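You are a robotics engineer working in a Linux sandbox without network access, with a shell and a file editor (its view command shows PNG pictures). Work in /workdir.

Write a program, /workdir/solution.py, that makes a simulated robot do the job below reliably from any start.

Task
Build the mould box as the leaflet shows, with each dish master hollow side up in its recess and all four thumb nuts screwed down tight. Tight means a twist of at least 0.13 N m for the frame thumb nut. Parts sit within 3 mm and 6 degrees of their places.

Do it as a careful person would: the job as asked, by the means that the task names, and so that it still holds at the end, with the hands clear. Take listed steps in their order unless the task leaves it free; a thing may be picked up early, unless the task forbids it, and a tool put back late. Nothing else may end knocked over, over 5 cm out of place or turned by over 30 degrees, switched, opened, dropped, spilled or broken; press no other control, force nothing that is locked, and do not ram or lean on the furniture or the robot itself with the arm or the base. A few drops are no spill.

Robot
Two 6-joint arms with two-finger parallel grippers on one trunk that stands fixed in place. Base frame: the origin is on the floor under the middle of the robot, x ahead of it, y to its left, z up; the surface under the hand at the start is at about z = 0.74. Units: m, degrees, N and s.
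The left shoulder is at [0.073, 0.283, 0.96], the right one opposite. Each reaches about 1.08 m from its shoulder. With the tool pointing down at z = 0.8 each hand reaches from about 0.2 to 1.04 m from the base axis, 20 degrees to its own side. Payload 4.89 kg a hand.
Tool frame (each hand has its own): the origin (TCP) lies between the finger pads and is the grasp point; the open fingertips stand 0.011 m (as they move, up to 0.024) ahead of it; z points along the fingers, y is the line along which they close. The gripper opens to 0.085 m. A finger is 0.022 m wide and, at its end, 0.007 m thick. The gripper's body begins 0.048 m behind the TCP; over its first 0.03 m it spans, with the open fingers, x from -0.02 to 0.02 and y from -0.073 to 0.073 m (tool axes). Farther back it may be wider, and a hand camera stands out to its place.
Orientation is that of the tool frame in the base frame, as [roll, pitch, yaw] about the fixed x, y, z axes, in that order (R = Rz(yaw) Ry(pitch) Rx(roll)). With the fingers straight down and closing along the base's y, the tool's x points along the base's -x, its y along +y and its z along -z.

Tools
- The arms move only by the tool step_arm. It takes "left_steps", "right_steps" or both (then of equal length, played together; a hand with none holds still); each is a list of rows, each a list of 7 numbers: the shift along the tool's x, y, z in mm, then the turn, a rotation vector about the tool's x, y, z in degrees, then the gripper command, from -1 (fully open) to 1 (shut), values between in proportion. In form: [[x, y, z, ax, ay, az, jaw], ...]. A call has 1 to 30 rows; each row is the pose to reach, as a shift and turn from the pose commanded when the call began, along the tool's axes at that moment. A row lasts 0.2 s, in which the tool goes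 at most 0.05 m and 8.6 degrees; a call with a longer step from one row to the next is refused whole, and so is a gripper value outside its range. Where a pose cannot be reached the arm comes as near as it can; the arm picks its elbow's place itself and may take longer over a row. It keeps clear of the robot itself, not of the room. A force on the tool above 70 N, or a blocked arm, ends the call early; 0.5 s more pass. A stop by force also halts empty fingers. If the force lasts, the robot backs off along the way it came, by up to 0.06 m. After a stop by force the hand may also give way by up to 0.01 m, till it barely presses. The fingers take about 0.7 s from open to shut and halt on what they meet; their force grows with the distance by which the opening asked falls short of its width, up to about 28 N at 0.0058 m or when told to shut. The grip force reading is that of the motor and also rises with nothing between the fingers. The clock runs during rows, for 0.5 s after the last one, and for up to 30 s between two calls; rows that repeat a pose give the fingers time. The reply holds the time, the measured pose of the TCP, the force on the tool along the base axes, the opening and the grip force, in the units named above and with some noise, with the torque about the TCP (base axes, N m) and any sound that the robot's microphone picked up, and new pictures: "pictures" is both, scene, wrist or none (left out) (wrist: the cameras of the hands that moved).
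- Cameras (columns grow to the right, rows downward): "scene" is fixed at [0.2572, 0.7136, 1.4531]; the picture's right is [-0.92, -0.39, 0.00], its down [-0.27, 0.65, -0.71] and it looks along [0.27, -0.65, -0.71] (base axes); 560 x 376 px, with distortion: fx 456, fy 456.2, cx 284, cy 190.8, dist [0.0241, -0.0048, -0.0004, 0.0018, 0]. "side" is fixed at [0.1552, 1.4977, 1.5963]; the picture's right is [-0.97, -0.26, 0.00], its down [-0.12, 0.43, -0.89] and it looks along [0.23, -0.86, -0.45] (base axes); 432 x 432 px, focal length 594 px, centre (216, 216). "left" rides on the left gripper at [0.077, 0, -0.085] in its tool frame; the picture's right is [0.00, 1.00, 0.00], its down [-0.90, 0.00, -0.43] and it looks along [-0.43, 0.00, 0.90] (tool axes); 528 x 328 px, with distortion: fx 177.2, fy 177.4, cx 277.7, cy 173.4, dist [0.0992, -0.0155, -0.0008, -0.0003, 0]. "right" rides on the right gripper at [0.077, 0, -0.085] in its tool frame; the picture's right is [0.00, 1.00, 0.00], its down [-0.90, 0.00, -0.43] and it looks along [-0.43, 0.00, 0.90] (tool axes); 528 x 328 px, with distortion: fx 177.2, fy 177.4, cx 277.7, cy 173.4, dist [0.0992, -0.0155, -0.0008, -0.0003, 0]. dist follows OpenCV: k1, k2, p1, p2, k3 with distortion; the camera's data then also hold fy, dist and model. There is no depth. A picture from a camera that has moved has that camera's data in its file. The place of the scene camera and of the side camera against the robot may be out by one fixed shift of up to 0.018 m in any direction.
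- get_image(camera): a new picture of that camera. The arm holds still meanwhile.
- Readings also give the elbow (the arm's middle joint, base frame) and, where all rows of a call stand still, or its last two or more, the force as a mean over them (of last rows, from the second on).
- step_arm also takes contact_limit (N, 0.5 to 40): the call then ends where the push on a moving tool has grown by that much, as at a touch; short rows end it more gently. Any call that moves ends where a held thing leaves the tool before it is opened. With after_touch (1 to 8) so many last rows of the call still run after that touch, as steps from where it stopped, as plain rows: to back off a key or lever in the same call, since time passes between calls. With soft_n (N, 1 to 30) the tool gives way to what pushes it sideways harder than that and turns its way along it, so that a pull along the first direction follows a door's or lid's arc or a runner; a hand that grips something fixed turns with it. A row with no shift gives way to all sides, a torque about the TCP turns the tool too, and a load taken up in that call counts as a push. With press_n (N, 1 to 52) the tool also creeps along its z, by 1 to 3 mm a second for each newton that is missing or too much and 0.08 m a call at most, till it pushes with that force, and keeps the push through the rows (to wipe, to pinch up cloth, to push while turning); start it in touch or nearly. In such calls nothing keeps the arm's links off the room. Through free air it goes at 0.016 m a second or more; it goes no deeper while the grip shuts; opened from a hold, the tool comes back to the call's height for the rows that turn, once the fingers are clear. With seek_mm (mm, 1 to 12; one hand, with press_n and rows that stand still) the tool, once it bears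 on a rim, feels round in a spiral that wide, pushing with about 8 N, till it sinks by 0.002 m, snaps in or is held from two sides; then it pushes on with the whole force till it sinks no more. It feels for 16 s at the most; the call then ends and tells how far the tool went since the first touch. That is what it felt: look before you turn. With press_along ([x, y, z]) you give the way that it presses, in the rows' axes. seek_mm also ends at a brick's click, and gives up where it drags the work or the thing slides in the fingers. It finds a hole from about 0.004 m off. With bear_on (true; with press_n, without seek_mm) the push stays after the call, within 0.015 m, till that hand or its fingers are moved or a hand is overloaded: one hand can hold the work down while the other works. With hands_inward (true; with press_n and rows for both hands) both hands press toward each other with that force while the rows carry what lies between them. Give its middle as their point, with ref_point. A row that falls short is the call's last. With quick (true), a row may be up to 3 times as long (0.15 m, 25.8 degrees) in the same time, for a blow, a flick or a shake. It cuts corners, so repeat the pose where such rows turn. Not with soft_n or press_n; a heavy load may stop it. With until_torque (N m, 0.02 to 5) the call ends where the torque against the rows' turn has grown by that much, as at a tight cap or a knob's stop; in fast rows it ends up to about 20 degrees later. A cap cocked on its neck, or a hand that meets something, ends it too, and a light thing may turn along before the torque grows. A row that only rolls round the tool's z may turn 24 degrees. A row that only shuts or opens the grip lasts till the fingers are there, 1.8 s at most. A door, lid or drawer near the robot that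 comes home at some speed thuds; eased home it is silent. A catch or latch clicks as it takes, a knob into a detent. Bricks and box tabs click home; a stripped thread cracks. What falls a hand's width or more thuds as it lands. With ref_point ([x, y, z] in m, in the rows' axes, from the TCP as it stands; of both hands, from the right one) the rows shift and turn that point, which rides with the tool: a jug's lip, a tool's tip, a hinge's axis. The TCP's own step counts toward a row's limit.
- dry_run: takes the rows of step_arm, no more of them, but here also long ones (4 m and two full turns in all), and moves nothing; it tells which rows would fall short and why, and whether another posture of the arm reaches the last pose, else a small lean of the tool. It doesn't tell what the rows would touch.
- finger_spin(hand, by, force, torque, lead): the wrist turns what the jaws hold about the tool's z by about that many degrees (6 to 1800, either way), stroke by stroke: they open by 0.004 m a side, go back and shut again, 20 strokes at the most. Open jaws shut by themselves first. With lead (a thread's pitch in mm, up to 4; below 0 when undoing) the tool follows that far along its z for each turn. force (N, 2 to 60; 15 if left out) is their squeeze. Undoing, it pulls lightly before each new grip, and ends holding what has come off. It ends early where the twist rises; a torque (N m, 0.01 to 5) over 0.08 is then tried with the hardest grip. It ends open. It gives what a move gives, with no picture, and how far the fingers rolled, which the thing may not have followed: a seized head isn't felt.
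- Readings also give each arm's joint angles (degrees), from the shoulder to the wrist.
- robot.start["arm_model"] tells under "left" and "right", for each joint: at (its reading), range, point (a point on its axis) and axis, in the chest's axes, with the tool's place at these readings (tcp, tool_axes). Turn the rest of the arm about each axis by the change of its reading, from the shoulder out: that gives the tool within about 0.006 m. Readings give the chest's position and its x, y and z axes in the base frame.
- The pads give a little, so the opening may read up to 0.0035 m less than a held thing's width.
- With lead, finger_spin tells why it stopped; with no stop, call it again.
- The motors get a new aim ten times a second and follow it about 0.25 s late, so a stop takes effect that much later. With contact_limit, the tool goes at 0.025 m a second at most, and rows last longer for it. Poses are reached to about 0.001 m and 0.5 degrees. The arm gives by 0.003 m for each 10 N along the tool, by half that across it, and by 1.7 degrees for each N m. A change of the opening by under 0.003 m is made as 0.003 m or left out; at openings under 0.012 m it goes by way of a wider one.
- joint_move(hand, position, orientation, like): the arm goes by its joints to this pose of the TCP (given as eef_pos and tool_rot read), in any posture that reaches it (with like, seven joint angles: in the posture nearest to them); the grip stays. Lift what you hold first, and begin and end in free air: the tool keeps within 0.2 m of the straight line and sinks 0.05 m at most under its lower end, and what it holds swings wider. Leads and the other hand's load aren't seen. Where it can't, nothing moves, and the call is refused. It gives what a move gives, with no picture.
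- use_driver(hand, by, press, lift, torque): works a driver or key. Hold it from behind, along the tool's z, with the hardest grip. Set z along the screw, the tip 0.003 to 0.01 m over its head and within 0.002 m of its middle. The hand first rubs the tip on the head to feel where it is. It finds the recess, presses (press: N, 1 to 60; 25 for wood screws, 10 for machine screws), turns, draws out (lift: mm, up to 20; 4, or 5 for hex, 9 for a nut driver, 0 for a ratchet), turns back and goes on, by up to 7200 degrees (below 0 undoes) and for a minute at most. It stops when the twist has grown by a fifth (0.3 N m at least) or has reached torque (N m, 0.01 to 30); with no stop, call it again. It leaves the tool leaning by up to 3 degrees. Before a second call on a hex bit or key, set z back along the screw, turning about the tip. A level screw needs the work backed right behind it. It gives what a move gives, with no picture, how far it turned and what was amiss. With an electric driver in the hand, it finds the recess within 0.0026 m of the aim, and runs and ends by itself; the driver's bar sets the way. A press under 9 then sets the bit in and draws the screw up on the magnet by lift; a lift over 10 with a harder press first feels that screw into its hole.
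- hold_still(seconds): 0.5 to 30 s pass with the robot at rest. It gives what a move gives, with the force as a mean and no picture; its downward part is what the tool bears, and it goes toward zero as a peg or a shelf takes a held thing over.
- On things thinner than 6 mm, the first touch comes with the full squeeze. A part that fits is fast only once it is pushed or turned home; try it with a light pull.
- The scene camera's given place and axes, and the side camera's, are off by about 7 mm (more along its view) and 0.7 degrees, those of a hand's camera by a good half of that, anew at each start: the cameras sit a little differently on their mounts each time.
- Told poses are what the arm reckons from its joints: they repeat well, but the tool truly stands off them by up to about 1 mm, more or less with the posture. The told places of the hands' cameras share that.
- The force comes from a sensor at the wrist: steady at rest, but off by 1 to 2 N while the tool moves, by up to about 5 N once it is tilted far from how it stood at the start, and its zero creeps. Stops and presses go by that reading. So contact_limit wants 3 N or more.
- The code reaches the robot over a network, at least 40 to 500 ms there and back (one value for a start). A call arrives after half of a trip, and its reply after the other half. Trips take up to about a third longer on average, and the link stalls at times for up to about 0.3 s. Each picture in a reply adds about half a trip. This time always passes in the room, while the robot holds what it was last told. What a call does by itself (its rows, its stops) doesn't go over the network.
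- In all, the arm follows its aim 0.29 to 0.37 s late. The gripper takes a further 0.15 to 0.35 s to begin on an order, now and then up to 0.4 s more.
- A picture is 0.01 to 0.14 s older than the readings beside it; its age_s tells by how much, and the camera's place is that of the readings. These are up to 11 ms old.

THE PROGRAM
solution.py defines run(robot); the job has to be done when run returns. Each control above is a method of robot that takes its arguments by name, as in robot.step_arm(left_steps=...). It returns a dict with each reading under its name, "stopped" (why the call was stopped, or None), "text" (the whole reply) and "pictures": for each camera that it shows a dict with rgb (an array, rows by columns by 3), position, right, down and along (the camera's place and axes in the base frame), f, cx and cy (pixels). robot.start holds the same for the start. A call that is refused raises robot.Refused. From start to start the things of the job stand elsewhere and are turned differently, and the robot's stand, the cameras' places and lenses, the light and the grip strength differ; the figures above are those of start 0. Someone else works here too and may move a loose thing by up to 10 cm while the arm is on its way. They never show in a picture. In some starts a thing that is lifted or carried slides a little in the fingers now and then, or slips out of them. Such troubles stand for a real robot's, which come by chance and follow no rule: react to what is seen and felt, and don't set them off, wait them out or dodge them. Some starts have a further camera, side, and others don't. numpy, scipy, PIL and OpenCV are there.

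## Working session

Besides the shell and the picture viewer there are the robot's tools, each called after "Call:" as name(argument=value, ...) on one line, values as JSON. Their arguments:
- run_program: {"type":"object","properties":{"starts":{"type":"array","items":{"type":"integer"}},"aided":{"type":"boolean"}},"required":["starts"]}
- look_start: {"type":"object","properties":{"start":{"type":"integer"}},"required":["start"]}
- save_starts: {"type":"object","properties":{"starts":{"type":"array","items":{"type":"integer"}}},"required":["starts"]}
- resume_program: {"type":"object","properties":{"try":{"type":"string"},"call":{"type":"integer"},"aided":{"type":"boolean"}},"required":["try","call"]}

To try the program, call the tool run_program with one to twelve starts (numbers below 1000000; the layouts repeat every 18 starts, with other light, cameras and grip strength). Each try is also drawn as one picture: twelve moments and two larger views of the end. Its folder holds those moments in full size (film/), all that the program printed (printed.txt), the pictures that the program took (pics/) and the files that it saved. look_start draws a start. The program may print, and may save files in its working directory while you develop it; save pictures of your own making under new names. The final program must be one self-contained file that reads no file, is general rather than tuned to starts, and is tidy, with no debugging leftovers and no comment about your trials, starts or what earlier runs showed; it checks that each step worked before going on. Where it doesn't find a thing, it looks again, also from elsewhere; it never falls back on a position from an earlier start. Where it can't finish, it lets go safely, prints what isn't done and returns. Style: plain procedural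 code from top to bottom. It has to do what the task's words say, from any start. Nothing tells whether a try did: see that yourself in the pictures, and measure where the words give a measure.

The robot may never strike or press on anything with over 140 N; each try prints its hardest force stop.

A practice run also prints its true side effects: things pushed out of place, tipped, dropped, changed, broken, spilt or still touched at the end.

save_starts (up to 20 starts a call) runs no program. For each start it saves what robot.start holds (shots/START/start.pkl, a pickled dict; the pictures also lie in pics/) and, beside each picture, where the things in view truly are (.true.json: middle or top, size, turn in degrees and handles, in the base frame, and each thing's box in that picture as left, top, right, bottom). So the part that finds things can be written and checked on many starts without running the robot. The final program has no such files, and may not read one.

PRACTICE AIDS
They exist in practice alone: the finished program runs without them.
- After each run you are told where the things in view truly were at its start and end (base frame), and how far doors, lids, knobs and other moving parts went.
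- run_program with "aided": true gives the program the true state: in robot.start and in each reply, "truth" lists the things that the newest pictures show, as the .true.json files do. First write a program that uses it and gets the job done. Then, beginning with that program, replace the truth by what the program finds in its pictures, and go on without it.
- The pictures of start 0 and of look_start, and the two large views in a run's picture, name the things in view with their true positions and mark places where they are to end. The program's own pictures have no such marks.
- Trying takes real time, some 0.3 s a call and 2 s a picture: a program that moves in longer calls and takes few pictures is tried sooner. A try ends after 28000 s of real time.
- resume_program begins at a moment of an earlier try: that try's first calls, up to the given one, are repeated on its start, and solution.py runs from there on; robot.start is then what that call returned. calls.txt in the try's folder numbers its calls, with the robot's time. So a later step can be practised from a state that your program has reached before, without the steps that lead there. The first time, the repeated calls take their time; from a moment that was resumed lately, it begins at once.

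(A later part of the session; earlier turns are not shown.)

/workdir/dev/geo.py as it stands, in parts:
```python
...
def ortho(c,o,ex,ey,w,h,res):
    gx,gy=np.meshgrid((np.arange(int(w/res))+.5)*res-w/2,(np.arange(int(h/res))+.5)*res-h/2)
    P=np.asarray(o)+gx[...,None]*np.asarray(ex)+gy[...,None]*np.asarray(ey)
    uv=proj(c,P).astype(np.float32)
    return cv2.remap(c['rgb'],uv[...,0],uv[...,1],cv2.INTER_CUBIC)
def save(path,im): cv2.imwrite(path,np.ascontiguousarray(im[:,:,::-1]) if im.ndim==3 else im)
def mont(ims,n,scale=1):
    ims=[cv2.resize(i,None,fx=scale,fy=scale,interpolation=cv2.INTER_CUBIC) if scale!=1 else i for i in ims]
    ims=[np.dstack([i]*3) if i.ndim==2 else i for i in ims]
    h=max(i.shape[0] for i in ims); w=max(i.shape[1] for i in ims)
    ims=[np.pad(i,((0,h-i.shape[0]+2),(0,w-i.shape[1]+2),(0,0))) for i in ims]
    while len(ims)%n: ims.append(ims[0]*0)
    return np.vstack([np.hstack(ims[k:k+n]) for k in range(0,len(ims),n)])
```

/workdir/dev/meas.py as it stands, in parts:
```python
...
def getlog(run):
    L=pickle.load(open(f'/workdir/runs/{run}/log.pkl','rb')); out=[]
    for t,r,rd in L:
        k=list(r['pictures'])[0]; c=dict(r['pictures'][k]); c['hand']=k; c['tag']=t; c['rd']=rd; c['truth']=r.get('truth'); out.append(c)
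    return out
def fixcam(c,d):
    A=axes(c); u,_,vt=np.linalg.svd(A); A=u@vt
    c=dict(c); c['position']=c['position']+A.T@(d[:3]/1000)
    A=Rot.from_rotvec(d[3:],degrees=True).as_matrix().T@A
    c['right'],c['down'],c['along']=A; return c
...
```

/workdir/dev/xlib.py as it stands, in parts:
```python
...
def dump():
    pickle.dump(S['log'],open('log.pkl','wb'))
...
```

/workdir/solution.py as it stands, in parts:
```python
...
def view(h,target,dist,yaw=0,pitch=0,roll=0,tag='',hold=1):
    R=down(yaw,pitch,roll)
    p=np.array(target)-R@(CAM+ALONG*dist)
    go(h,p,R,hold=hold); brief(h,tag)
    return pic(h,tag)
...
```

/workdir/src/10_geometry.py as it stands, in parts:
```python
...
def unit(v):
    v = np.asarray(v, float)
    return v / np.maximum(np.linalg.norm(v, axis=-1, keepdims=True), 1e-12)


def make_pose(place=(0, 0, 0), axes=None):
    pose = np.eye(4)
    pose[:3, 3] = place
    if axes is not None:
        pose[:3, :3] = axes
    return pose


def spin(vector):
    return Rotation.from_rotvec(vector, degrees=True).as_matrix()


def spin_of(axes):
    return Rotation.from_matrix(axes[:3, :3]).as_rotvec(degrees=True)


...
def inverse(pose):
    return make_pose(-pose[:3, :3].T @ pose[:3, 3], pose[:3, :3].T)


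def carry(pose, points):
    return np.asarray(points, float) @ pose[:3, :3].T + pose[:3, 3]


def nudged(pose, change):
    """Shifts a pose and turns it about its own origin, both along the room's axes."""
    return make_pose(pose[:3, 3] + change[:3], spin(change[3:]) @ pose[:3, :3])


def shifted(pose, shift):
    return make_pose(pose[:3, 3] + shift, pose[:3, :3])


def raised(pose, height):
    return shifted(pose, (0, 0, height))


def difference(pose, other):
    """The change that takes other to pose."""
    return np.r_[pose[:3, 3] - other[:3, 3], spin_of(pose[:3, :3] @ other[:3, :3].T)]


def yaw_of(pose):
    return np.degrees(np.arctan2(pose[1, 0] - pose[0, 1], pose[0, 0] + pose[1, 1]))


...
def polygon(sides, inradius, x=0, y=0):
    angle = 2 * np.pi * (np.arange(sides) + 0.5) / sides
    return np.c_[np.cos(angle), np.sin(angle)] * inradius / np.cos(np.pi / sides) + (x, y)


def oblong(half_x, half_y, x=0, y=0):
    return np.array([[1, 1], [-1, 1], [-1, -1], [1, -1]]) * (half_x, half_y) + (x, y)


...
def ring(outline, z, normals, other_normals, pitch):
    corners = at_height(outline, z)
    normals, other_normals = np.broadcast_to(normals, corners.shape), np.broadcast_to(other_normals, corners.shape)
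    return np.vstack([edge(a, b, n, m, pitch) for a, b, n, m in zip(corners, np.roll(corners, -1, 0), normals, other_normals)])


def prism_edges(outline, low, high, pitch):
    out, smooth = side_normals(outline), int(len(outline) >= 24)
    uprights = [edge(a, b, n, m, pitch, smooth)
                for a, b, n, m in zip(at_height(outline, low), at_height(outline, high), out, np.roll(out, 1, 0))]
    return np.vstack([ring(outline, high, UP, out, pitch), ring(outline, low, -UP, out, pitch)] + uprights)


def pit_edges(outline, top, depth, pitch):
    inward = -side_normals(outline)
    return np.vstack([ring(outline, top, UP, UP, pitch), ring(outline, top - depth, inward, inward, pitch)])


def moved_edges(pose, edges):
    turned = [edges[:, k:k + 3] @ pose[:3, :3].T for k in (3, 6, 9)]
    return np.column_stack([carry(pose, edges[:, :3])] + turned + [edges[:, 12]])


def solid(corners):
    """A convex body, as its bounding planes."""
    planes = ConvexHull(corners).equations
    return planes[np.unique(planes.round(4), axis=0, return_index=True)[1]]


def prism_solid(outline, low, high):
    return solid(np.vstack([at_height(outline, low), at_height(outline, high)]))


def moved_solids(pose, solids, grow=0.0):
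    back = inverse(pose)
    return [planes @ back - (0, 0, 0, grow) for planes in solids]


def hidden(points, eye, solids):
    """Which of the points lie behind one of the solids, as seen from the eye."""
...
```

```bash
cd /workdir; cat $(ls -d runs/* | tail -1)/printed.txt
```

```text
0                      [-0.1  0.   0.4] [ 0.  -0.  -0.1] [0.0, -0.2, 0.1] 3.2 
still                  [0.  0.  0.4] [ 0.  -0.  -0.1] [0.0, -0.2, -0.2] 4.3 
still                  [0.  0.  0.4] [ 0.  -0.  -0.1] [0.1, -0.3, 0.0] 5.4 
still                  [0.  0.  0.4] [ 0.  -0.  -0.1] [0.0, -0.1, 0.1] 6.5 
[0, 0, 0]              [0.  0.  0.4] [ 0.  -0.  -0.1] [0.1, -0.3, -0.1] 7.5 
[0, 0, -20]            [0.2 0.1 0.2] [ 0.   0.1 -0.1] [-0.1, 0.2, 0.0] 8.5 
[0, 0, 20]             [-0.5 -0.1  0.2] [ 0.  -0.  -0.1] [-0.1, 0.0, -0.5] 9.6 
[0, 0, -20]            [0.1 0.2 0. ] [ 0.   0.1 -0.1] [-0.1, -0.2, -0.2] 10.6 
[0, 0, 20]             [-0.2 -0.2  0. ] [ 0.  -0.  -0.1] [-0.2, -0.1, -0.7] 11.6 
[0, 0, -20]            [0.1 0.  0.4] [ 0.   0.1 -0.1] [-0.3, 0.0, 0.2] 12.5 
[0, 0, 20]             [-0.2 -0.1 -0.2] [ 0.  -0.  -0.1] [-0.2, -0.2, -0.4] 13.5 
[0.3, 0, 0]            [-0.3  0.  -0.2] [ 0.  -0.  -0.1] [-0.4, -0.2, -0.5] 14.5 
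[0.3, 0, 0]            [ 0.2 -0.3 -0.2] [ 0.  -0.  -0.1] [-0.4, -0.1, -0.1] 15.5 
[0.3, 0, 0]            [-0.1 -0.3 -0.1] [ 0.  -0.  -0.1] [-0.2, -0.1, -0.4] 16.5 
[0.3, 0, 0]            [-0.4 -0.3 -0.2] [ 0.  -0.  -0.1] [-0.2, -0.1, -0.5] 17.5 
[0, 1, 0]              [ 0.3  0.  -0.2] [ 0.  -0.  -0.1] [-0.3, -0.1, -0.2] 18.5 
[0, 1, 0]              [ 0.8 -0.1 -0.3] [ 0.  -0.  -0.1] [-0.3, 0.0, -0.1] 19.5 
[0, 1, 0]              [ 0.1  0.3 -0.1] [ 0.  -0.  -0.1] [-0.2, -0.3, -0.3] 20.5 
[0, 1, 0]              [ 0.6 -0.1  0. ] [ 0.  -0.  -0.1] [-0.2, 0.1, -0.3] 21.5 
[0, 0, -3]             [ 0.5 -0.3 -0.3] [ 0.  -0.  -0.1] [0.0, 0.3, -0.2] 22.5 
[0, 0, -3]             [ 0.2 -0.1 -0.3] [ 0.   0.1 -0.1] [-0.2, -0.1, 0.1] 23.5 
[0, 0, -3]             [ 0.2 -0.2 -0.2] [ 0.  -0.  -0.1] [-0.2, -0.1, -0.1] 24.5 
[0, 0, -3]             [ 0.4  0.1 -0.2] [ 0.  -0.  -0.1] [-0.1, 0.3, 0.1] 25.5 
[0, 0, 0] (0, 0, 0.4)  [ 0.4  0.1 -0.3] [0. 0. 0.] [-0.1, 0.4, 0.2] 26.6 
[0, 0, 0] (0, 0, 0.4)  [ 0.4  0.  -0.2] [-0.  -0.   0.1] [-0.3, 0.4, 0.2] 27.6 
[0, 0, 0] (0, 0, 0.4)  [ 0.4  0.1 -0.3] [-0.  -0.  -0.3] [-0.4, 0.4, 0.0] 28.6 
[40, 0, 0]             [ 0.5 -0.1  0. ] [ 0.1  0.2 -0.3] [-0.1, 0.1, -0.3] 29.6 
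[-40, 0, 0]            [ 0.2 -0.3  0.1] [ 0.  -0.1  0.1] [-0.2, -0.1, -0.2] 30.6 
[40, 0, 0]             [ 0.4  0.1 -0.1] [-0.   0.1  0.2] [-0.4, -0.2, -0.3] 32.2 
[-40, 0, 0]            [ 0.1 -0.1  0.1] [-0.  -0.   0.2] [-0.2, -0.1, -0.5] 34.2 
[0, 0, -60]            [ 0.5 -0.1 -0.1] [-0.   0.1  0.1] [-0.1, 0.3, 0.1] 35.4 
[0, 0, -20]            [ 0.1 -0.1  5.9] [-0.   0.1  0.1] [0.2, 0.1, 0.6] 38.1 stopped in row 10 (left hand): the force on the tool changed by as much as was asked; the commanded pose now lies on the row's line, as far along as the tool got
13.8, 0.0, 93.7, 107.5, 90.0, 10.6]
right_elbow: [0.1589, -0.394, 1.3729]
left joints allow a turn about the tool's z of: [140.0, -200.0]
chest position: [-0.0, 0.0001, 0.96]
chest axes: [[1.0, 0.0, 0.0], [0.0, 1.0, 0.0], [0.0, 0.0, 1.0]]
stopped in row 10 (left hand): the force on the tool changed by as much as was asked; the commanded pose now lies on the row's line, as far along as the tool got
still                  [ 0.1 -0.1  5.9] [-0.   0.1  0.2] [-0.4, 0.2, 0.0] 39.2 
[0, 0, 0]              [0.1 0.  5.9] [-0.   0.1  0.2] [-0.3, 0.3, 0.1] 40.6 
[0, 0, -1]             [ 0.1 -0.1  6.8] [-0.  -0.   0.2] [-0.9, 0.1, 2.7] 42.0 
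[0, 0, -1]             [ 0.1 -0.1  7.8] [-0.  -0.   0.2] [-1.4, -0.1, 5.6] 43.4 
[0, 0, 10]             [-0.1 -0.3  5.9] [-0.   0.1  0.2] [-0.3, 0.0, -0.6] 44.8 
[0, 0, -14]            [ 0.1 -0.4 12.1] [-0.  -0.   0.2] [0.4, 0.0, 0.2] 49.4 stopped in row 20 (left hand): the force on the tool changed by as much as was asked; the commanded pose now lies on the row's line, as far along as the tool got
[0, 0, 0]              [ 0.1 -0.4 12. ] [0.1 0.  0.2] [-2.3, -0.8, 10.8] 51.4 
{'stopped': None, 't': 51.4, 'chest position': [-0.0002, -0.0001, 0.96], 'chest axes': [[1.0, 0.0, 0.0002], [0.0, 1.0, 0.0002], [-0.0002, -0.0002, 1.0]], 'truth': [{'name': 'mould box base', 'centre': [0.617, 0.016, 0.792], 'size': [0.216, 0.216, 0.087], 'yaw': -92.0, 'tilt': 0, 'foot_top_z': [0.749, 0.835]}, {'name': 'round dish master', 'centre': [0.458, 0.301, 0.761], 'size': [0.046, 0.046, 0.024], 'yaw': -92.0, 'tilt': 0, 'foot_top_z': [0.749, 0.773]}, {'name': 'hexagonal dish master', 'centre': [0.425, 0.129, 0.761], 'size': [0.044, 0.051, 0.024], 'yaw': -26.0, 'tilt': 0, 'foot_top_z': [0.749, 0.773]}, {'name': 'square dish master', 'centre': [0.427, 0.386, 0.761], 'size': [0.04, 0.04, 0.024], 'yaw': -162.0, 'tilt': 0, 'foot_top_z': [0.749, 0.773]}, {'name': 'triangular dish master', 'centre': [0.423, 0.211, 0.761], 'size': [0.042, 0.048, 0.024], 'yaw': 78.0, 'tilt': 0, 'foot_top_z': [0.749, 0.773]}, {'name': 'orange divider', 'centre': [0.427, -0.264, 0.773], 'size': [0.16, 0.006, 0.046], 'yaw': -92.0, 'tilt': 0, 'foot_top_z': [0.75, 0.796]}, {'name': 'teal divider', 'centre': [0.479, -0.265, 0.773], 'size': [0.16, 0.006, 0.046], 'yaw': -92.0, 'tilt': 0, 'foot_top_z': [0.75, 0.796]}, {'name': 'grooved corner post', 'centre': [0.447, 0.066, 0.776], 'size': [0.026, 0.026, 0.054], 'yaw': -92.0, 'tilt':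 0, 'foot_top_z': [0.749, 0.803]}, {'name': 'grooved corner post', 'centre': [0.636, -0.146, 0.776], 'size': [0.026, 0.026, 0.054], 'yaw': -67.0, 'tilt': 0, 'foot_top_z': [0.749, 0.803]}, {'name': 'grooved corner post', 'centre': [0.397, 0.021, 0.776], 'size': [0.026, 0.026, 0.054], 'yaw': -129.0, 'tilt': 0, 'foot_top_z': [0.749, 0.803]}, {'name': 'grooved corner post', 'centre': [0.439, -0.059, 0.776], 'size': [0.026, 0.026, 0.054], 'yaw': -14.0, 'tilt': 0, 'foot_top_z': [0.749, 0.803]}, {'name': 'wall panel', 'centre': [0.531, -0.266, 0.775], 'size': [0.153, 0.006, 0.05], 'yaw': -92.0, 'tilt': 0, 'foot_top_z': [0.75, 0.8]}, {'name': 'wall panel', 'centre': [0.583, -0.268, 0.775], 'size': [0.153, 0.006, 0.05], 'yaw': -92.0, 'tilt': 0, 'foot_top_z': [0.75, 0.8]}, {'name': 'wall panel', 'centre': [0.635, -0.269, 0.775], 'size': [0.153, 0.006, 0.05], 'yaw': -92.0, 'tilt': 0, 'foot_top_z': [0.75, 0.8]}, {'name': 'wall panel', 'centre': [0.687, -0.271, 0.775], 'size': [0.153, 0.006, 0.05], 'yaw': -92.0, 'tilt': 0, 'foot_top_z': [0.75, 0.8]}, {'name': 'top frame', 'centre': [0.633, 0.286, 0.765], 'size': [0.2, 0.2, 0.008], 'yaw': -92.0, 'tilt': 0, 'foot_top_z': [0.761, 0.769]}], 'pictures': {}}
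[0, 0, 0]              [ 0.1 -0.4 12. ] [0.1 0.  0.2] [-2.2, -0.7, 11.2] 52.8 
[0, 0, 10]             [ 0.2 -0.3  7.9] [-0.   0.1  0.2] [-0.2, 0.0, -0.2] 54.2 
[0, 0, -20]            [-0.1 -0.3 22. ] [-0.   0.1  0.1] [0.1, -0.1, 1.1] 55.6 stopped in row 4 (left hand): the force on the tool changed by as much as was asked; the commanded pose now lies on the row's line, as far along as the tool got
[0, 0, 10]             [ 0.1 -0.4 22.3] [-0.   0.1  0.1] [-0.2, 0.0, -0.3] 57.0 
```

```bash
cd /workdir; cat > tmp/m4.py <<'E'
import sys; sys.path.insert(0,'dev')
from meas import *
V=getlog('004_start4')
M0=Rot.from_euler('xyz',[-25.5,0,90],degrees=True).as_matrix()
def nominal(v):
    h=v['hand']; rd=v['rd']; q=np.array(rd[h+'_eef_pos']); R=Rot.from_euler('xyz',rd[h+'_tool_rot'],degrees=True).as_matrix()
    w=dict(v); w['position']=q+R@[.077,0,-.0845]; w['right'],w['down'],w['along']=(R@M0).T; return w
cal={'left': np.array([ 4.11, -7.16,  7.69,  0.02,  0.05, -0.8 ]), 'right': np.array([-0.66,  4.29,  3.86,  0.38, -0.  ,  0.07])}
V=[fixcam(nominal(v),cal[v['hand']]) if v['hand'] in cal else v for v in V]
pickle.dump(V,open('tmp/V4.pkl','wb'))
def top(i,c,yaw,w,h,res,grid=5):
    a=np.radians(yaw); im=ortho(V[i],np.array(c)/1000,[np.cos(a),np.sin(a),0],[np.sin(a),-np.cos(a),0],w/1000,h/1000,res/1000)
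    im=(255*(im/255.)**0.8).astype(np.uint8)
    for k in np.arange(-200,200,grid):
        u=int((k+w/2)/res); v=int((k+h/2)/res)
        if 0<=u<im.shape[1]: im[:,u:u+1][::6]=(255,255,0) if k else (255,0,0)
        if 0<=v<im.shape[0]: im[v:v+1,:][:,::6]=(255,255,0) if k else (255,0,0)
    return im
if __name__=='__main__':
  ims=[top(13,[636,-146,803],-67,40,40,0.11),top(14,[439,-59,803],-14,40,40,0.11),top(30,[425,129,773],-26,60,60,0.165),top(36,[423,211,773],78,60,60,0.165),top(34,[427,386,773],-162,60,60,0.165),top(32,[458,301,773],-162,60,60,0.165)]
  c=np.array([633,286,769.])+Rot.from_euler('z',-92,degrees=True).apply([85,-85,0]); ims.append(top(39,c,-92,50,50,0.1375))
  c=np.array([633,286,769.])+Rot.from_euler('z',-92,degrees=True).apply([-85,-85,0]); ims.append(top(39,c,-92,50,50,0.1375))
  save('tmp/a.png',mont(ims,4))
E
python3 tmp/m4.py
```

```text
(no output)
```

View /workdir/tmp/a.png

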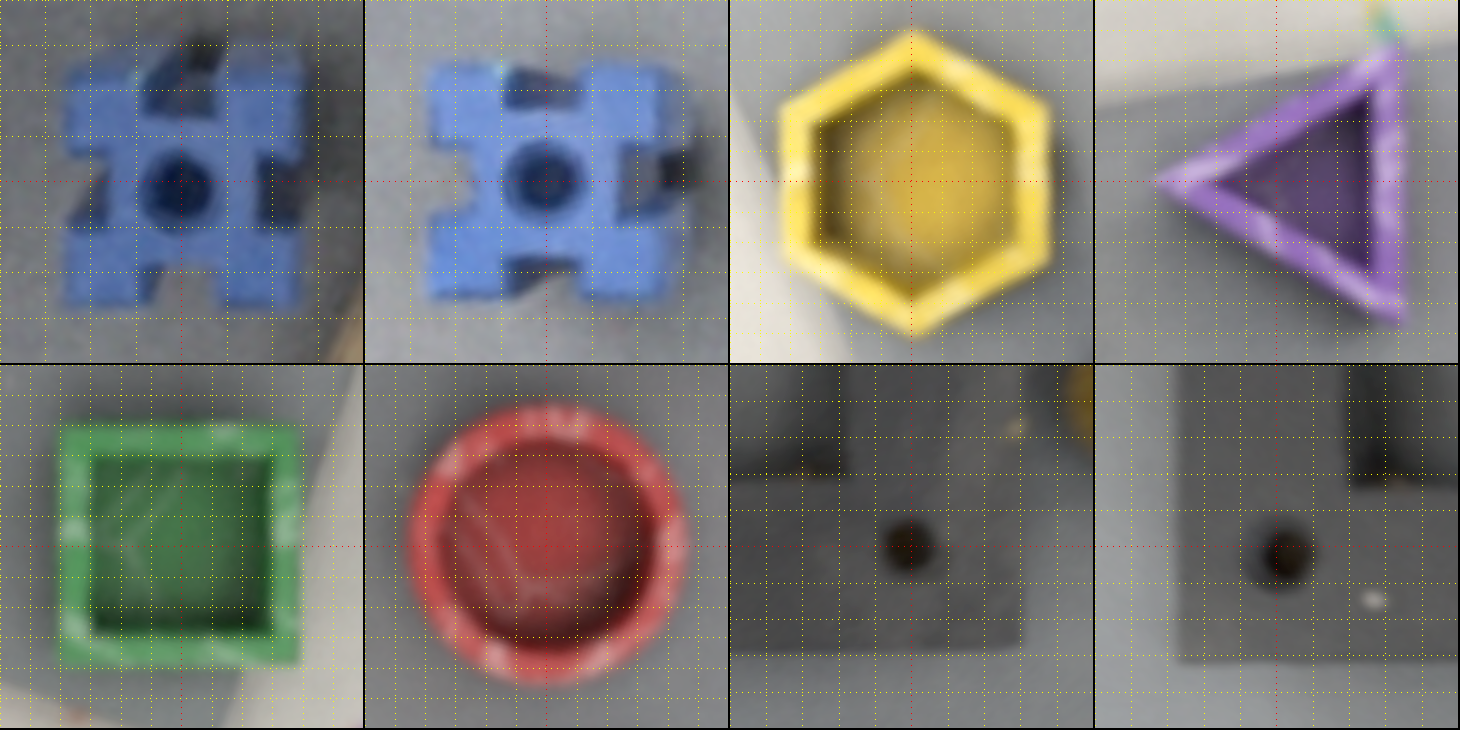

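```bash
cd /workdir; cat > src/00_head.py <<'E'
"""Builds the mould box as its leaflet shows: dishes, dividers, corner posts, walls, top frame, thumb nuts."""
from types import SimpleNamespace

import cv2
import numpy as np
from scipy import ndimage
from scipy.spatial import ConvexHull, cKDTree
from scipy.spatial.transform import Rotation

HANDS = ("left", "right")
UP = np.array([0.0, 0.0, 1.0])
TOOL_DOWN = np.diag([-1.0, 1.0, -1.0])
OPEN = 85.0
TABLE = 740.0
MAT = TABLE + 9
TRAVEL = TABLE + 195

world = SimpleNamespace()


class Trouble(Exception):
    """A step has not worked."""


E
cat > src/20_shapes.py <<'E'


# ---------------------------------------------------------------- the parts of the kit

def dish_shape(sides, inradius, colour):
    outline = polygon(sides, inradius)
    edges = np.vstack([prism_edges(outline, -12, 12, 1.5), ring(polygon(sides, inradius - 5), 12, UP, UP, 1.5)])
    return SimpleNamespace(edges=edges, solids=[prism_solid(outline, -12, 12)], height=24, sides=sides, colour=colour)


def post_shape():
    side = np.array([[13, -4.2], [8, -4.2], [8, 4.2], [13, 4.2], [13, 13]])
    outline = np.vstack([side @ spin((0, 0, turn))[:2, :2].T for turn in (0, 90, 180, 270)])
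    bore = polygon(16, 4.4)
    edges = np.vstack([prism_edges(outline, -27, 27, 1.5), ring(bore, 27, UP, UP, 1.5), ring(bore, -27, -UP, -UP, 1.5)])
    bars = [oblong(8, 8)] + [oblong(4.4, 4.4, 8.6 * x, 8.6 * y) for x, y in CORNERS]
    return SimpleNamespace(edges=edges, solids=[prism_solid(bar, -27, 27) for bar in bars], height=54, sides=4, colour="blue")


def panel_shape(profile, pieces, height, colour):
    """An upright plate 6 mm thick, along its own x."""
    stand = make_pose(axes=spin((90, 0, 0)))
    edges = moved_edges(stand, prism_edges(np.array(profile, float), -3, 3, 2.0))
    solids = moved_solids(stand, [prism_solid(piece, -3, 3) for piece in pieces])
    return SimpleNamespace(edges=edges, solids=solids, height=height, sides=2, colour=colour)


def divider_shape(tab, notch_on_top, colour):
    feet = [[(x - 10, -17), (x - 10, -23), (x + 10, -23), (x + 10, -17)] for x in (-tab, tab)]
    lower_notch = [] if notch_on_top else [(-3.7, -17), (-3.7, 3), (3.7, 3), (3.7, -17)]
    upper_notch = [(3.7, 23), (3.7, 3), (-3.7, 3), (-3.7, 23)] if notch_on_top else []
    profile = [(-80, -17)] + feet[0] + lower_notch + feet[1] + [(80, -17), (80, 23)] + upper_notch + [(-80, 23)]
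    pieces = [oblong(38.2, 20, x, 3) for x in (-41.8, 41.8)] + [oblong(80, 10, 0, -7 if notch_on_top else 13)]
    return panel_shape(profile, pieces + [oblong(10, 4, x, -19) for x in (-tab, tab)], 46, colour)


def frame_shape():
    holes = [ring(polygon(16, 3.8, STUD * x, STUD * y), 4, UP, UP, 1.5) for x, y in CORNERS]
    edges = np.vstack([prism_edges(oblong(100, 100), -4, 4, 2.0), pit_edges(oblong(76, 76), 4, 8, 2.0)] + holes)
    rails = [oblong(100, 12, 0, 88), oblong(100, 12, 0, -88), oblong(12, 100, 88, 0), oblong(12, 100, -88, 0)]
    return SimpleNamespace(edges=edges, solids=[prism_solid(rail, -4, 4) for rail in rails], height=8, sides=4, colour=None)


def nut_shape():
    outline, bore = polygon(32, 10), polygon(16, 3)
    edges = np.vstack([prism_edges(outline, -5, 5, 1.5), ring(bore, 5, UP, UP, 1.5), ring(bore, -5, -UP, -UP, 1.5)])
    return SimpleNamespace(edges=edges, solids=[prism_solid(outline, -5, 5)], height=10, sides=32, colour="brass")


def base_shape():
    """The origin is in the middle of the plate's top."""
    recesses = [polygon(48, 24.3, -40, 40), polygon(6, 23.3, 40, 40), polygon(4, 21.3, -40, -40), polygon(3, 15.3, 46.5, -42)]
    slots = [oblong(11, 4, x, 0) for x in (-50, 50)] + [oblong(4, 11, 0, y) for y in (-35, 35)]
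    pockets = [oblong(14, 14, STUD * x, STUD * y) for x, y in CORNERS]
    edges = np.vstack([prism_edges(oblong(108, 108), -14, 0, 2.0)] + [pit_edges(pit, 0, 6, 2.0) for pit in recesses + slots]
                      + [pit_edges(pit, 0, 4, 2.0) for pit in pockets])
    studs = [prism_solid(polygon(6, 3, STUD * x, STUD * y), 0, STUD_TOP) for x, y in CORNERS]
    return SimpleNamespace(edges=edges, solids=[prism_solid(oblong(108, 108), -21, -6.5)] + studs, height=42, sides=1, colour=None)


CORNERS = ((1, 1), (-1, 1), (-1, -1), (1, -1))
STUD, STUD_TOP = 85.0, 64.5
SHAPES = {
    "base": base_shape(),
    "round dish": dish_shape(48, 23, "red"),
    "hexagonal dish": dish_shape(6, 22, "yellow"),
    "square dish": dish_shape(4, 20, "green"),
    "triangular dish": dish_shape(3, 14, "purple"),
    "orange divider": divider_shape(50, True, "orange"),
    "teal divider": divider_shape(35, False, "teal"),
    "post": post_shape(),
    "wall": panel_shape(oblong(76.5, 25), [oblong(76.5, 25)], 50, None),
    "frame": frame_shape(),
    "nut": nut_shape(),
}


def fingertip(opening):
    """How far the fingertips stand ahead of the grasp point; they swing forward as they close."""
    return np.sqrt(57.5 ** 2 - (opening / 2 - 5.5) ** 2) - 33.2


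def gripper_solids(opening):
    """The gripper in its tool frame."""
    inner, tip = opening / 2, fingertip(opening)
    pad = [(11, inner + y, tip - z) for y in (0, 7.5) for z in (0, 38)]
    back = [(9.5, inner + y, tip - z) for y in (7, 13.5) for z in (5.5, 40)]
    links = [(14.5, inner + y, tip - z) for y, z in ((1, 37), (13, 37), (31, 44), (34, 52))]
    links += [(20, 70, -66), (20, 70, -88), (20, 7, -88)]
    solids = [solid([(x * a, y * side, z) for x, y, z in piece for a in (1, -1)]) for piece in (pad, back, links) for side in (1, -1)]
    return solids + [prism_solid(oblong(18, 22), -90, -48), prism_solid(polygon(8, 38), -200, -70)]
E
python3 - <<'E'
import numpy as np
a=2*np.pi*(np.arange(3)+.5)/3; print(np.cos(a),np.sin(a))
E
cat > src/30_motion.py <<'E'


# ---------------------------------------------------------------- moving the arms

def command(control, **arguments):
    reply = getattr(world.robot, control)(**arguments)
    world.now.update(reply)
    return reply


def tool(hand):
    axes = Rotation.from_euler("xyz", world.now[hand + "_tool_rot"], degrees=True).as_matrix()
    return make_pose(1000 * np.array(world.now[hand + "_eef_pos"]), axes)


def opening_of(hand):
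    return 1000 * world.now[hand + "_gripper_width"]


def force_on(hand):
    return np.array(world.now[hand + "_ft_force"])


def pointing_down(place, heading=0, lean=0):
    """A tool pose; at heading 0 the camera is on the robot's side, and a lean below 0 turns its view toward the robot."""
    return make_pose(place, spin((0, 0, heading)) @ spin((0, -lean, 0)) @ TOOL_DOWN)


def heading_of(pose):
    return yaw_of(pose[:3, :3] @ TOOL_DOWN)


def rows_along(start, stops, pace):
    """Poses from start through the stops, a row apart. The wrist never turns through its back side."""
    poses = []
    for stop in stops:
        turn = heading_of(stop) - heading_of(start)
        swing = difference(stop, make_pose(start[:3, 3], spin((0, 0, turn)) @ start[:3, :3]))
        count = max(1, int(np.ceil(max(np.linalg.norm(swing[:3]) / pace, (abs(turn) + np.linalg.norm(swing[3:])) / 8.2))))
        for part in np.arange(1, count + 1) / count:
            axes = spin((0, 0, turn * (part - 1))) @ spin(swing[3:] * part) @ spin((0, 0, turn)) @ start[:3, :3]
            poses.append(make_pose(start[:3, 3] + swing[:3] * part, axes))
        start = stop
    return poses


def as_rows(hand, poses):
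    back, jaw = inverse(world.aim[hand]), 1 - 2 * world.opening[hand] / OPEN
    return [[float(value) for value in np.r_[(back @ pose)[:3, 3], spin_of(back @ pose), jaw]] for pose in poses]


def move(hand, *stops, pace=45, opening=None, rest=0, **options):
    """Takes the tool through the stops. Tells whether it went all the way."""
    if opening is not None:
        world.opening[hand] = float(np.clip(opening, 0, OPEN))
    poses = rows_along(world.aim[hand], stops or [world.aim[hand]], pace)
    poses += poses[-1:] * rest
    while poses:
        batch, poses = poses[:20], poses[20:]
        last = {key: value for key, value in options.items() if key != "pictures" or not poses}
        reply = command("step_arm", **{hand + "_steps": as_rows(hand, batch)}, **last)
        miss = difference(tool(hand), batch[-1])
        if reply["stopped"] or np.linalg.norm(miss[:3]) > 6:
            world.aim[hand] = tool(hand)
            return False
        free = np.linalg.norm(force_on(hand)) < 3
        world.aim[hand] = nudged(batch[-1], 0.2 * miss * free)
    return True


def travel(hand, goal, **options):
    """Goes up, across above everything on the table, and down to the goal."""
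    here = world.aim[hand]
    level = max(TRAVEL, min(here[2, 3], goal[2, 3]))
    stops = [raised(pose, level - pose[2, 3]) for pose in (here, goal) if pose[2, 3] < level - 1]
    return move(hand, *stops, goal, **options)
E
cat > src/40_vision.py <<'E'


# ---------------------------------------------------------------- pictures

def make_view(hand, picture):
    lens = np.array([[picture["f"], 0, picture["cx"]], [0, picture.get("fy", picture["f"]), picture["cy"]], [0, 0, 1]])
    return SimpleNamespace(hand=hand, tool=tool(hand), opening=opening_of(hand), rgb=np.float32(picture["rgb"]),
                           lens=lens, bend=np.array(picture.get("dist", np.zeros(5)), float))


def look(hand):
    return make_view(hand, command("get_image", camera=hand)["pictures"][hand])


def told_mount(hand, picture):
    left, _, right = np.linalg.svd(np.column_stack([picture["right"], picture["down"], picture["along"]]))
    return inverse(tool(hand)) @ make_pose(1000 * np.array(picture["position"]), left @ right)


def camera_of(view):
    return view.tool @ world.mount[view.hand]


def project(view, points):
    local = carry(inverse(camera_of(view)), points)
    slope = local[..., :2] / np.maximum(local[..., 2:], 1.0)
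    slope /= np.maximum(np.linalg.norm(slope, axis=-1, keepdims=True) / 2.2, 1)
    x, y, square = slope[..., 0], slope[..., 1], (slope ** 2).sum(-1)
    k1, k2, p1, p2, k3 = view.bend
    gain = 1 + square * (k1 + square * (k2 + square * k3))
    u = x * gain + 2 * p1 * x * y + p2 * (square + 2 * x * x)
    v = y * gain + 2 * p2 * x * y + p1 * (square + 2 * y * y)
    return np.stack([view.lens[0, 0] * u + view.lens[0, 2], view.lens[1, 1] * v + view.lens[1, 2]], -1)


def at_level(view, pixels, z):
    """Where the lines of sight through the pixels meet a level plane."""
    slope = cv2.undistortPointsIter(np.reshape(pixels, (-1, 1, 2)).astype(float), view.lens, view.bend, None, None, (3, 20, 1e-6))
    camera = camera_of(view)
    sight = np.c_[slope[:, 0], np.ones(len(slope))] @ camera[:3, :3].T
    return camera[:3, 3] + sight * ((z - camera[2, 3]) / np.minimum(sight[:, 2:], -1e-3))


def in_picture(view, pixels, border=4):
    return ((pixels > border) & (pixels < np.array(view.rgb.shape[1::-1]) - 1 - border)).all(-1)


def sample(image, pixels, how=cv2.INTER_LINEAR):
    pixels = np.float32(pixels)
    return cv2.remap(image, pixels[..., 0], pixels[..., 1], how, borderMode=cv2.BORDER_REPLICATE)


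# ---------------------------------------------------------------- fitting a shape to the edges in pictures

def visible_edges(view, shape, pose, others):
    """The shape's edge points in view: their numbers, pixels, directions across, and whether they stand alone."""
    edges, eye = moved_edges(pose, shape.edges), camera_of(view)[:3, 3]
    sight = eye - edges[:, :3]
    front, other_front = ((sight * edges[:, k:k + 3]).sum(1) > 0 for k in (6, 9))
    pixels = project(view, edges[:, :3])
    index = np.flatnonzero(np.where(edges[:, 12] > 0, front ^ other_front, front | other_front) & in_picture(view, pixels))
    screens = moved_solids(pose, shape.solids, -0.2) + moved_solids(view.tool, gripper_solids(view.opening), world.doubt[view.hand])
    index = index[~hidden(edges[index, :3], eye, screens + list(others))]
    pixels = pixels[index]
    across = unit(project(view, edges[index, :3] + 0.1 * edges[index, 3:6]) - pixels)[:, ::-1] * (1, -1)
    alone = np.ones(len(index), bool)
    pairs = cKDTree(pixels).query_pairs(3.0, output_type="ndarray")
    for one, other in (pairs.T, pairs.T[::-1]):
        alone[one[abs(((pixels[other] - pixels[one]) * across[one]).sum(1)) > 0.9]] = False
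    return index, pixels, across, alone


def match_edges(view, shape, pose, reach, others=()):
    """For each edge point in view, the nearest clear edge of the picture within reach (pixels)."""
    index, pixels, across, alone = visible_edges(view, shape, pose, others)
    offset, strength = np.zeros(len(index)), np.zeros(len(index))
    if len(index):
        steps = np.arange(-reach - 1.5, reach + 1.6, 0.5)
        line = pixels[:, None] + across[:, None] * steps[:, None]
        profile = sum(sample(view.rgb, line + side * across[:, None, ::-1] * (1, -1), cv2.INTER_CUBIC) for side in (-1, 0, 1)) / 3
        slope = 2 * np.linalg.norm(ndimage.gaussian_filter1d(profile, 1.1, axis=1, order=1), axis=2)
        before, middle, after = slope[:, :-2], slope[:, 1:-1], slope[:, 2:]
        merit = np.sqrt(middle) * np.exp(-(steps[1:-1] / reach) ** 2) * (middle > before) * (middle >= after) * (abs(steps[1:-1]) <= reach)
        pick = np.arange(len(index)), merit.argmax(1)
        bend = np.minimum(before[pick] - 2 * middle[pick] + after[pick], -1e-6)
        offset = steps[1:-1][pick[1]] + (0.25 * (before[pick] - after[pick]) / bend).clip(-0.25, 0.25)
        strength = ((middle[pick] - 2.5) / 8).clip(0, 1) * (merit[pick] > 0)
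    return SimpleNamespace(view=view, index=index, points=shape.edges[index, :3], pixels=pixels + across * offset[:, None],
                           across=across, offset=offset, strength=strength, weight=strength * np.where(alone, 1, 0.08))


def solve_pose(matches, pose, guess, slack, scale, mount_guess=None):
    """Brings the matched points onto their edges. Slack tells how far the pose may lie from the guess, axis by axis.
    With a guess for the camera's mount, that is corrected as well."""
    size = 6 if mount_guess is None else 12
    for _ in range(3):
        firm = 1 / np.r_[slack, MOUNT_SLACK][:size] ** 2
        hand = matches[0].view.hand
        lead = difference(guess, pose) if size == 6 else np.r_[difference(guess, pose), difference(mount_guess, world.mount[hand])]
        normal, pull = np.diag(firm), firm * lead
        for match in matches:
            points = carry(pose, match.points)
            pixels = project(match.view, points)
            miss = ((match.pixels - pixels) * match.across).sum(1)
            gain = np.stack([((project(match.view, points + 0.1 * axis) - pixels) * match.across).sum(1) for axis in np.eye(3)], 1) / 0.1
            rows = np.c_[gain, np.radians(np.cross(points - pose[:3, 3], gain))]
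            if size == 12:
                axes, eye = match.view.tool[:3, :3], camera_of(match.view)[:3, 3]
                rows = np.c_[rows, -gain @ axes, -np.radians(np.cross(points - eye, gain)) @ axes]
            weight = match.weight / (1 + (miss / scale) ** 2) * EDGE_TRUST
            normal, pull = normal + rows.T @ (rows * weight[:, None]), pull + rows.T @ (miss * weight)
        change = np.linalg.solve(normal, pull)
        pose = nudged(pose, change[:6])
        if size == 12:
            world.mount[hand] = nudged(world.mount[hand], change[6:])
    return pose


def support(matches):
    """The share of the edge points in view that lie on an edge of the picture."""
    total = sum((match.strength.clip(0, 0.5) * 2 * np.exp(-match.offset ** 2 / 1.5)).sum() for match in matches)
    return total / (sum(len(match.index) for match in matches) + 10)


def fit(views, shape, guess, slack, reaches=(5, 3, 2, 1.5), others=(), start=None):
    """The pose of a shape near the guess that fits the views best, and its support."""
    pose = guess if start is None else start
    for reach in reaches:
        pose = solve_pose([match_edges(view, shape, pose, reach, others) for view in views], pose, guess, slack, reach / 3)
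    return pose, support([match_edges(view, shape, pose, 2, others) for view in views])


MOUNT_SLACK = (6, 6, 6, 0.5, 0.5, 0.5)
EDGE_TRUST = 0.7
E
cat > dev/build.sh <<'E'
#!/bin/bash
# usage: build.sh [extra files]  -> solution.py
cd /workdir; cat src/*.py "$@" > solution.py; python3 -m py_compile solution.py
E
chmod +x dev/build.sh
cat > dev/collect.py <<'E'

import pickle
def run(robot):
    world.robot, world.now = robot, dict(robot.start)
    world.aim={h:tool(h) for h in HANDS}; world.opening={h:OPEN for h in HANDS}
    world.mount={h:told_mount(h,robot.start['pictures'][h]) for h in HANDS}
    log=[]; T={}
    def shot(h,goal,tag,direct=False):
        ok=(move if direct else travel)(h,goal,rest=1)
        if not ok: print(tag,h,goal[:3,3],world.now['stopped'],tool(h)[:3,3], [l for l in world.now['text'].split('\n') if ':' not in l[:30]])
        v=look(h); v.rgb=np.uint8(v.rgb); v.tag=tag; v.truth=world.now['truth']; log.append(v)
        for t in v.truth: T[t['name'],tuple(np.round(t['centre'],2))]=t
    side={'left':1,'right':-1}
    park=lambda h: travel(h,pointing_down((400,430*side[h],1060)))
    park('right')
    for h in HANDS:
        for x in (600,360): shot(h,pointing_down((x,220*side[h],990),0,-5),'survey')
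        B=1000*np.array([t for t in T.values() if 'base' in t['name']][0]['centre']); B[2]=770
        for heading,lean,d,off in ((0,-15,270,30),(-75,-15,250,25),(75,-15,250,25),(0,10,240,-10),(0,-25,190,20)):
            g=pointing_down((0,0,0),heading,lean); cam=g@world.mount[h]
            g=shifted(g,B+spin((0,0,heading))@[off,0,0]-cam[:3,3]-d*cam[:3,2]); shot(h,g,'base',True)
        for t in list(T.values()):
            c=1000*np.array(t['centre'])
            if ('dish' in t['name'] or 'post' in t['name']) and (c[1]>20)==(h=='left') and np.hypot(c[0]-60,c[1]-420*side[h])>280:
                shot(h,pointing_down((c[0],c[1],870)),t['name'],True); shot(h,pointing_down((c[0],c[1],860),50),t['name'],True)
            if 'frame' in t['name'] and h=='left':
                shot(h,pointing_down((c[0]+60,c[1],890),0,-15),'frame',True); shot(h,pointing_down((c[0]-60,c[1]+80,870),0,0),'frame',True)
            if 'teal' in t['name'] and h=='right':
                shot(h,pointing_down((c[0],c[1],880),-90,0),'rack',True); shot(h,pointing_down((c[0]+150,c[1],880),0,0),'rack',True)
        park(h)
    pickle.dump((log,world.mount),open('log.pkl','wb'))
    print(robot.dry_run(left_steps=[[-800,0,100,0,0,0,-1]]))
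    print(robot.dry_run(left_steps=[[0,0,100,0,0,0,-1],[170,0,290,0,0,0,-1]]))
    print(robot.dry_run(left_steps=[[0,0,100,0,0,0,-1]]))
E
dev/build.sh dev/collect.py
```

```text
[ 0.5 -1.   0.5] [ 8.66025404e-01  1.22464680e-16 -8.66025404e-01]
```

Call:
run_program(starts=[17], aided=true)

```text
start 17: the program ran to its end; ended at 110 s after 62 calls; force stops 0; side effects: none; picture: runs/006_start17/film.png
truly, at the start (base frame, m): mould box base middle [0.519, 0.104, 0.789], turned 176.0 degrees; round dish master middle [0.32, 0.356, 0.761], turned 78.0 degrees; hexagonal dish master middle [0.256, -0.072, 0.761], turned -36.0 degrees; square dish master middle [0.229, 0.462, 0.757], turned 169.0 degrees; triangular dish master middle [0.314, 0.227, 0.761], turned 163.0 degrees; orange divider middle [0.292, -0.216, 0.773], turned -89.0 degrees; teal divider middle [0.344, -0.216, 0.773], turned -89.0 degrees; grooved corner post middle [0.253, 0.255, 0.776], turned 142.0 degrees; grooved corner post middle [0.368, 0.157, 0.776], turned 104.0 degrees; grooved corner post middle [0.352, -0.103, 0.776], turned 17.0 degrees; grooved corner post middle [0.404, -0.099, 0.776], turned -91.0 degrees; wall panel middle [0.396, -0.215, 0.775], turned -89.0 degrees; wall panel middle [0.448, -0.215, 0.775], turned -89.0 degrees; wall panel middle [0.5, -0.214, 0.775], turned -89.0 degrees; wall panel middle [0.552, -0.214, 0.775], turned -89.0 degrees; top frame middle [0.477, 0.34, 0.765], turned -89.0 degrees
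truly, at the end (base frame, m): mould box base middle [0.519, 0.104, 0.789], turned 176.0 degrees; round dish master middle [0.32, 0.356, 0.761], turned 78.0 degrees; hexagonal dish master middle [0.256, -0.072, 0.761], turned -36.0 degrees; square dish master middle [0.229, 0.462, 0.757], turned 169.0 degrees; triangular dish master middle [0.314, 0.227, 0.761], turned 163.0 degrees; orange divider middle [0.292, -0.216, 0.773], turned -89.0 degrees; teal divider middle [0.344, -0.216, 0.773], turned -89.0 degrees; grooved corner post middle [0.253, 0.255, 0.776], turned 142.0 degrees; grooved corner post middle [0.368, 0.157, 0.776], turned 104.0 degrees; grooved corner post middle [0.352, -0.103, 0.776], turned 17.0 degrees; grooved corner post middle [0.404, -0.099, 0.776], turned -91.0 degrees; wall panel middle [0.396, -0.215, 0.775], turned -89.0 degrees; wall panel middle [0.448, -0.215, 0.775], turned -89.0 degrees; wall panel middle [0.5, -0.214, 0.775], turned -89.0 degrees; wall panel middle [0.552, -0.214, 0.775], turned -89.0 degrees; top frame middle [0.477, 0.34, 0.765], turned -89.0 degrees
ot_top_z': [0.761, 0.769]}], 'pictures': {}}
{'stopped': None, 'text': 'every row is in reach', 'every row is in reach': '', 'truth': [{'name': 'mould box base', 'centre': [0.519, 0.104, 0.789], 'size': [0.216, 0.216, 0.087], 'yaw': 176.0, 'tilt': 2, 'foot_top_z': [0.741, 0.837]}, {'name': 'round dish master', 'centre': [0.32, 0.356, 0.761], 'size': [0.046, 0.046, 0.024], 'yaw': 78.0, 'tilt': 0, 'foot_top_z': [0.749, 0.773]}, {'name': 'hexagonal dish master', 'centre': [0.256, -0.072, 0.761], 'size': [0.044, 0.051, 0.024], 'yaw': -36.0, 'tilt': 0, 'foot_top_z': [0.749, 0.773]}, {'name': 'square dish master', 'centre': [0.229, 0.462, 0.757], 'size': [0.04, 0.04, 0.024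], 'yaw': 169.0, 'tilt': 16, 'foot_top_z': [0.74, 0.774]}, {'name': 'triangular dish master', 'centre': [0.314, 0.227, 0.761], 'size': [0.042, 0.048, 0.024], 'yaw': 163.0, 'tilt': 0, 'foot_top_z': [0.749, 0.773]}, {'name': 'orange divider', 'centre': [0.292, -0.216, 0.773], 'size': [0.16, 0.006, 0.046], 'yaw': -89.0, 'tilt': 0, 'foot_top_z': [0.75, 0.796]}, {'name': 'teal divider', 'centre': [0.344, -0.216, 0.773], 'size': [0.16, 0.006, 0.046], 'yaw': -89.0, 'tilt': 0, 'foot_top_z': [0.75, 0.796]}, {'name': 'grooved corner post', 'centre': [0.253, 0.255, 0.776], 'size': [0.026, 0.026, 0.054], 'yaw': 142.0, 'tilt': 0, 'foot_top_z': [0.749, 0.803]}, {'name': 'grooved corner post', 'centre': [0.368, 0.157, 0.776], 'size': [0.026, 0.026, 0.054], 'yaw': 104.0, 'tilt': 0, 'foot_top_z': [0.749, 0.803]}, {'name': 'grooved corner post', 'centre': [0.352, -0.103, 0.776], 'size': [0.026, 0.026, 0.054], 'yaw': 17.0, 'tilt': 0, 'foot_top_z': [0.749, 0.803]}, {'name': 'grooved corner post', 'centre': [0.404, -0.099, 0.776], 'size': [0.026, 0.026, 0.054], 'yaw': -91.0, 'tilt': 0, 'foot_top_z': [0.749, 0.803]}, {'name': 'wall panel', 'centre': [0.396, -0.215, 0.775], 'size': [0.153, 0.006, 0.05], 'yaw': -89.0, 'tilt': 0, 'foot_top_z': [0.75, 0.8]}, {'name': 'wall panel', 'centre': [0.448, -0.215, 0.775], 'size': [0.153, 0.006, 0.05], 'yaw': -89.0, 'tilt': 0, 'foot_top_z': [0.75, 0.8]}, {'name': 'wall panel', 'centre': [0.5, -0.214, 0.775], 'size': [0.153, 0.006, 0.05], 'yaw': -89.0, 'tilt': 0, 'foot_top_z': [0.75, 0.8]}, {'name': 'wall panel', 'centre': [0.552, -0.214, 0.775], 'size': [0.153, 0.006, 0.05], 'yaw': -89.0, 'tilt': 0, 'foot_top_z': [0.75, 0.8]}, {'name': 'top frame', 'centre': [0.477, 0.34, 0.765], 'size': [0.2, 0.2, 0.008], 'yaw': -89.0, 'tilt': 0, 'foot_top_z': [0.761, 0.769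]}], 'pictures': {}}
```

```bash
cd /workdir; sed "s/'truth'.*//" runs/006_start17/printed.txt | cut -c1-900; sed -i '/dry_run/d' dev/collect.py; dev/build.sh dev/collect.py
```

```text
{'stopped': None, 'text': 'left hand would fall short: row 1 (row 1: joint 3 at its end (1 is at the shoulder); short by 0.262 m and 0.0 degrees; no clear posture reaches the last pose from here)', 'left hand would fall short': 'row 1 (row 1: joint 3 at its end (1 is at the shoulder); short by 0.262 m and 0.0 degrees; no clear posture reaches the last pose from here)', 
{'stopped': None, 'text': "left hand would fall short: row 2 (row 2: the arm would meet the robot's body; short by 0.096 m and 0.0 degrees; no clear posture reaches the last pose from here; it does with the tool turned by [-11.0, 11.0, 0.0] degrees about the base axes)", 'left hand would fall short': "row 2 (row 2: the arm would meet the robot's body; short by 0.096 m and 0.0 degrees; no clear posture reaches the last pose from here; it does with the tool turned by [-11.0, 11.0, 0.0] degrees about the base axes)", 
{'stopped': None, 'text': 'every row is in reach', 'every row is in reach': '', 
```

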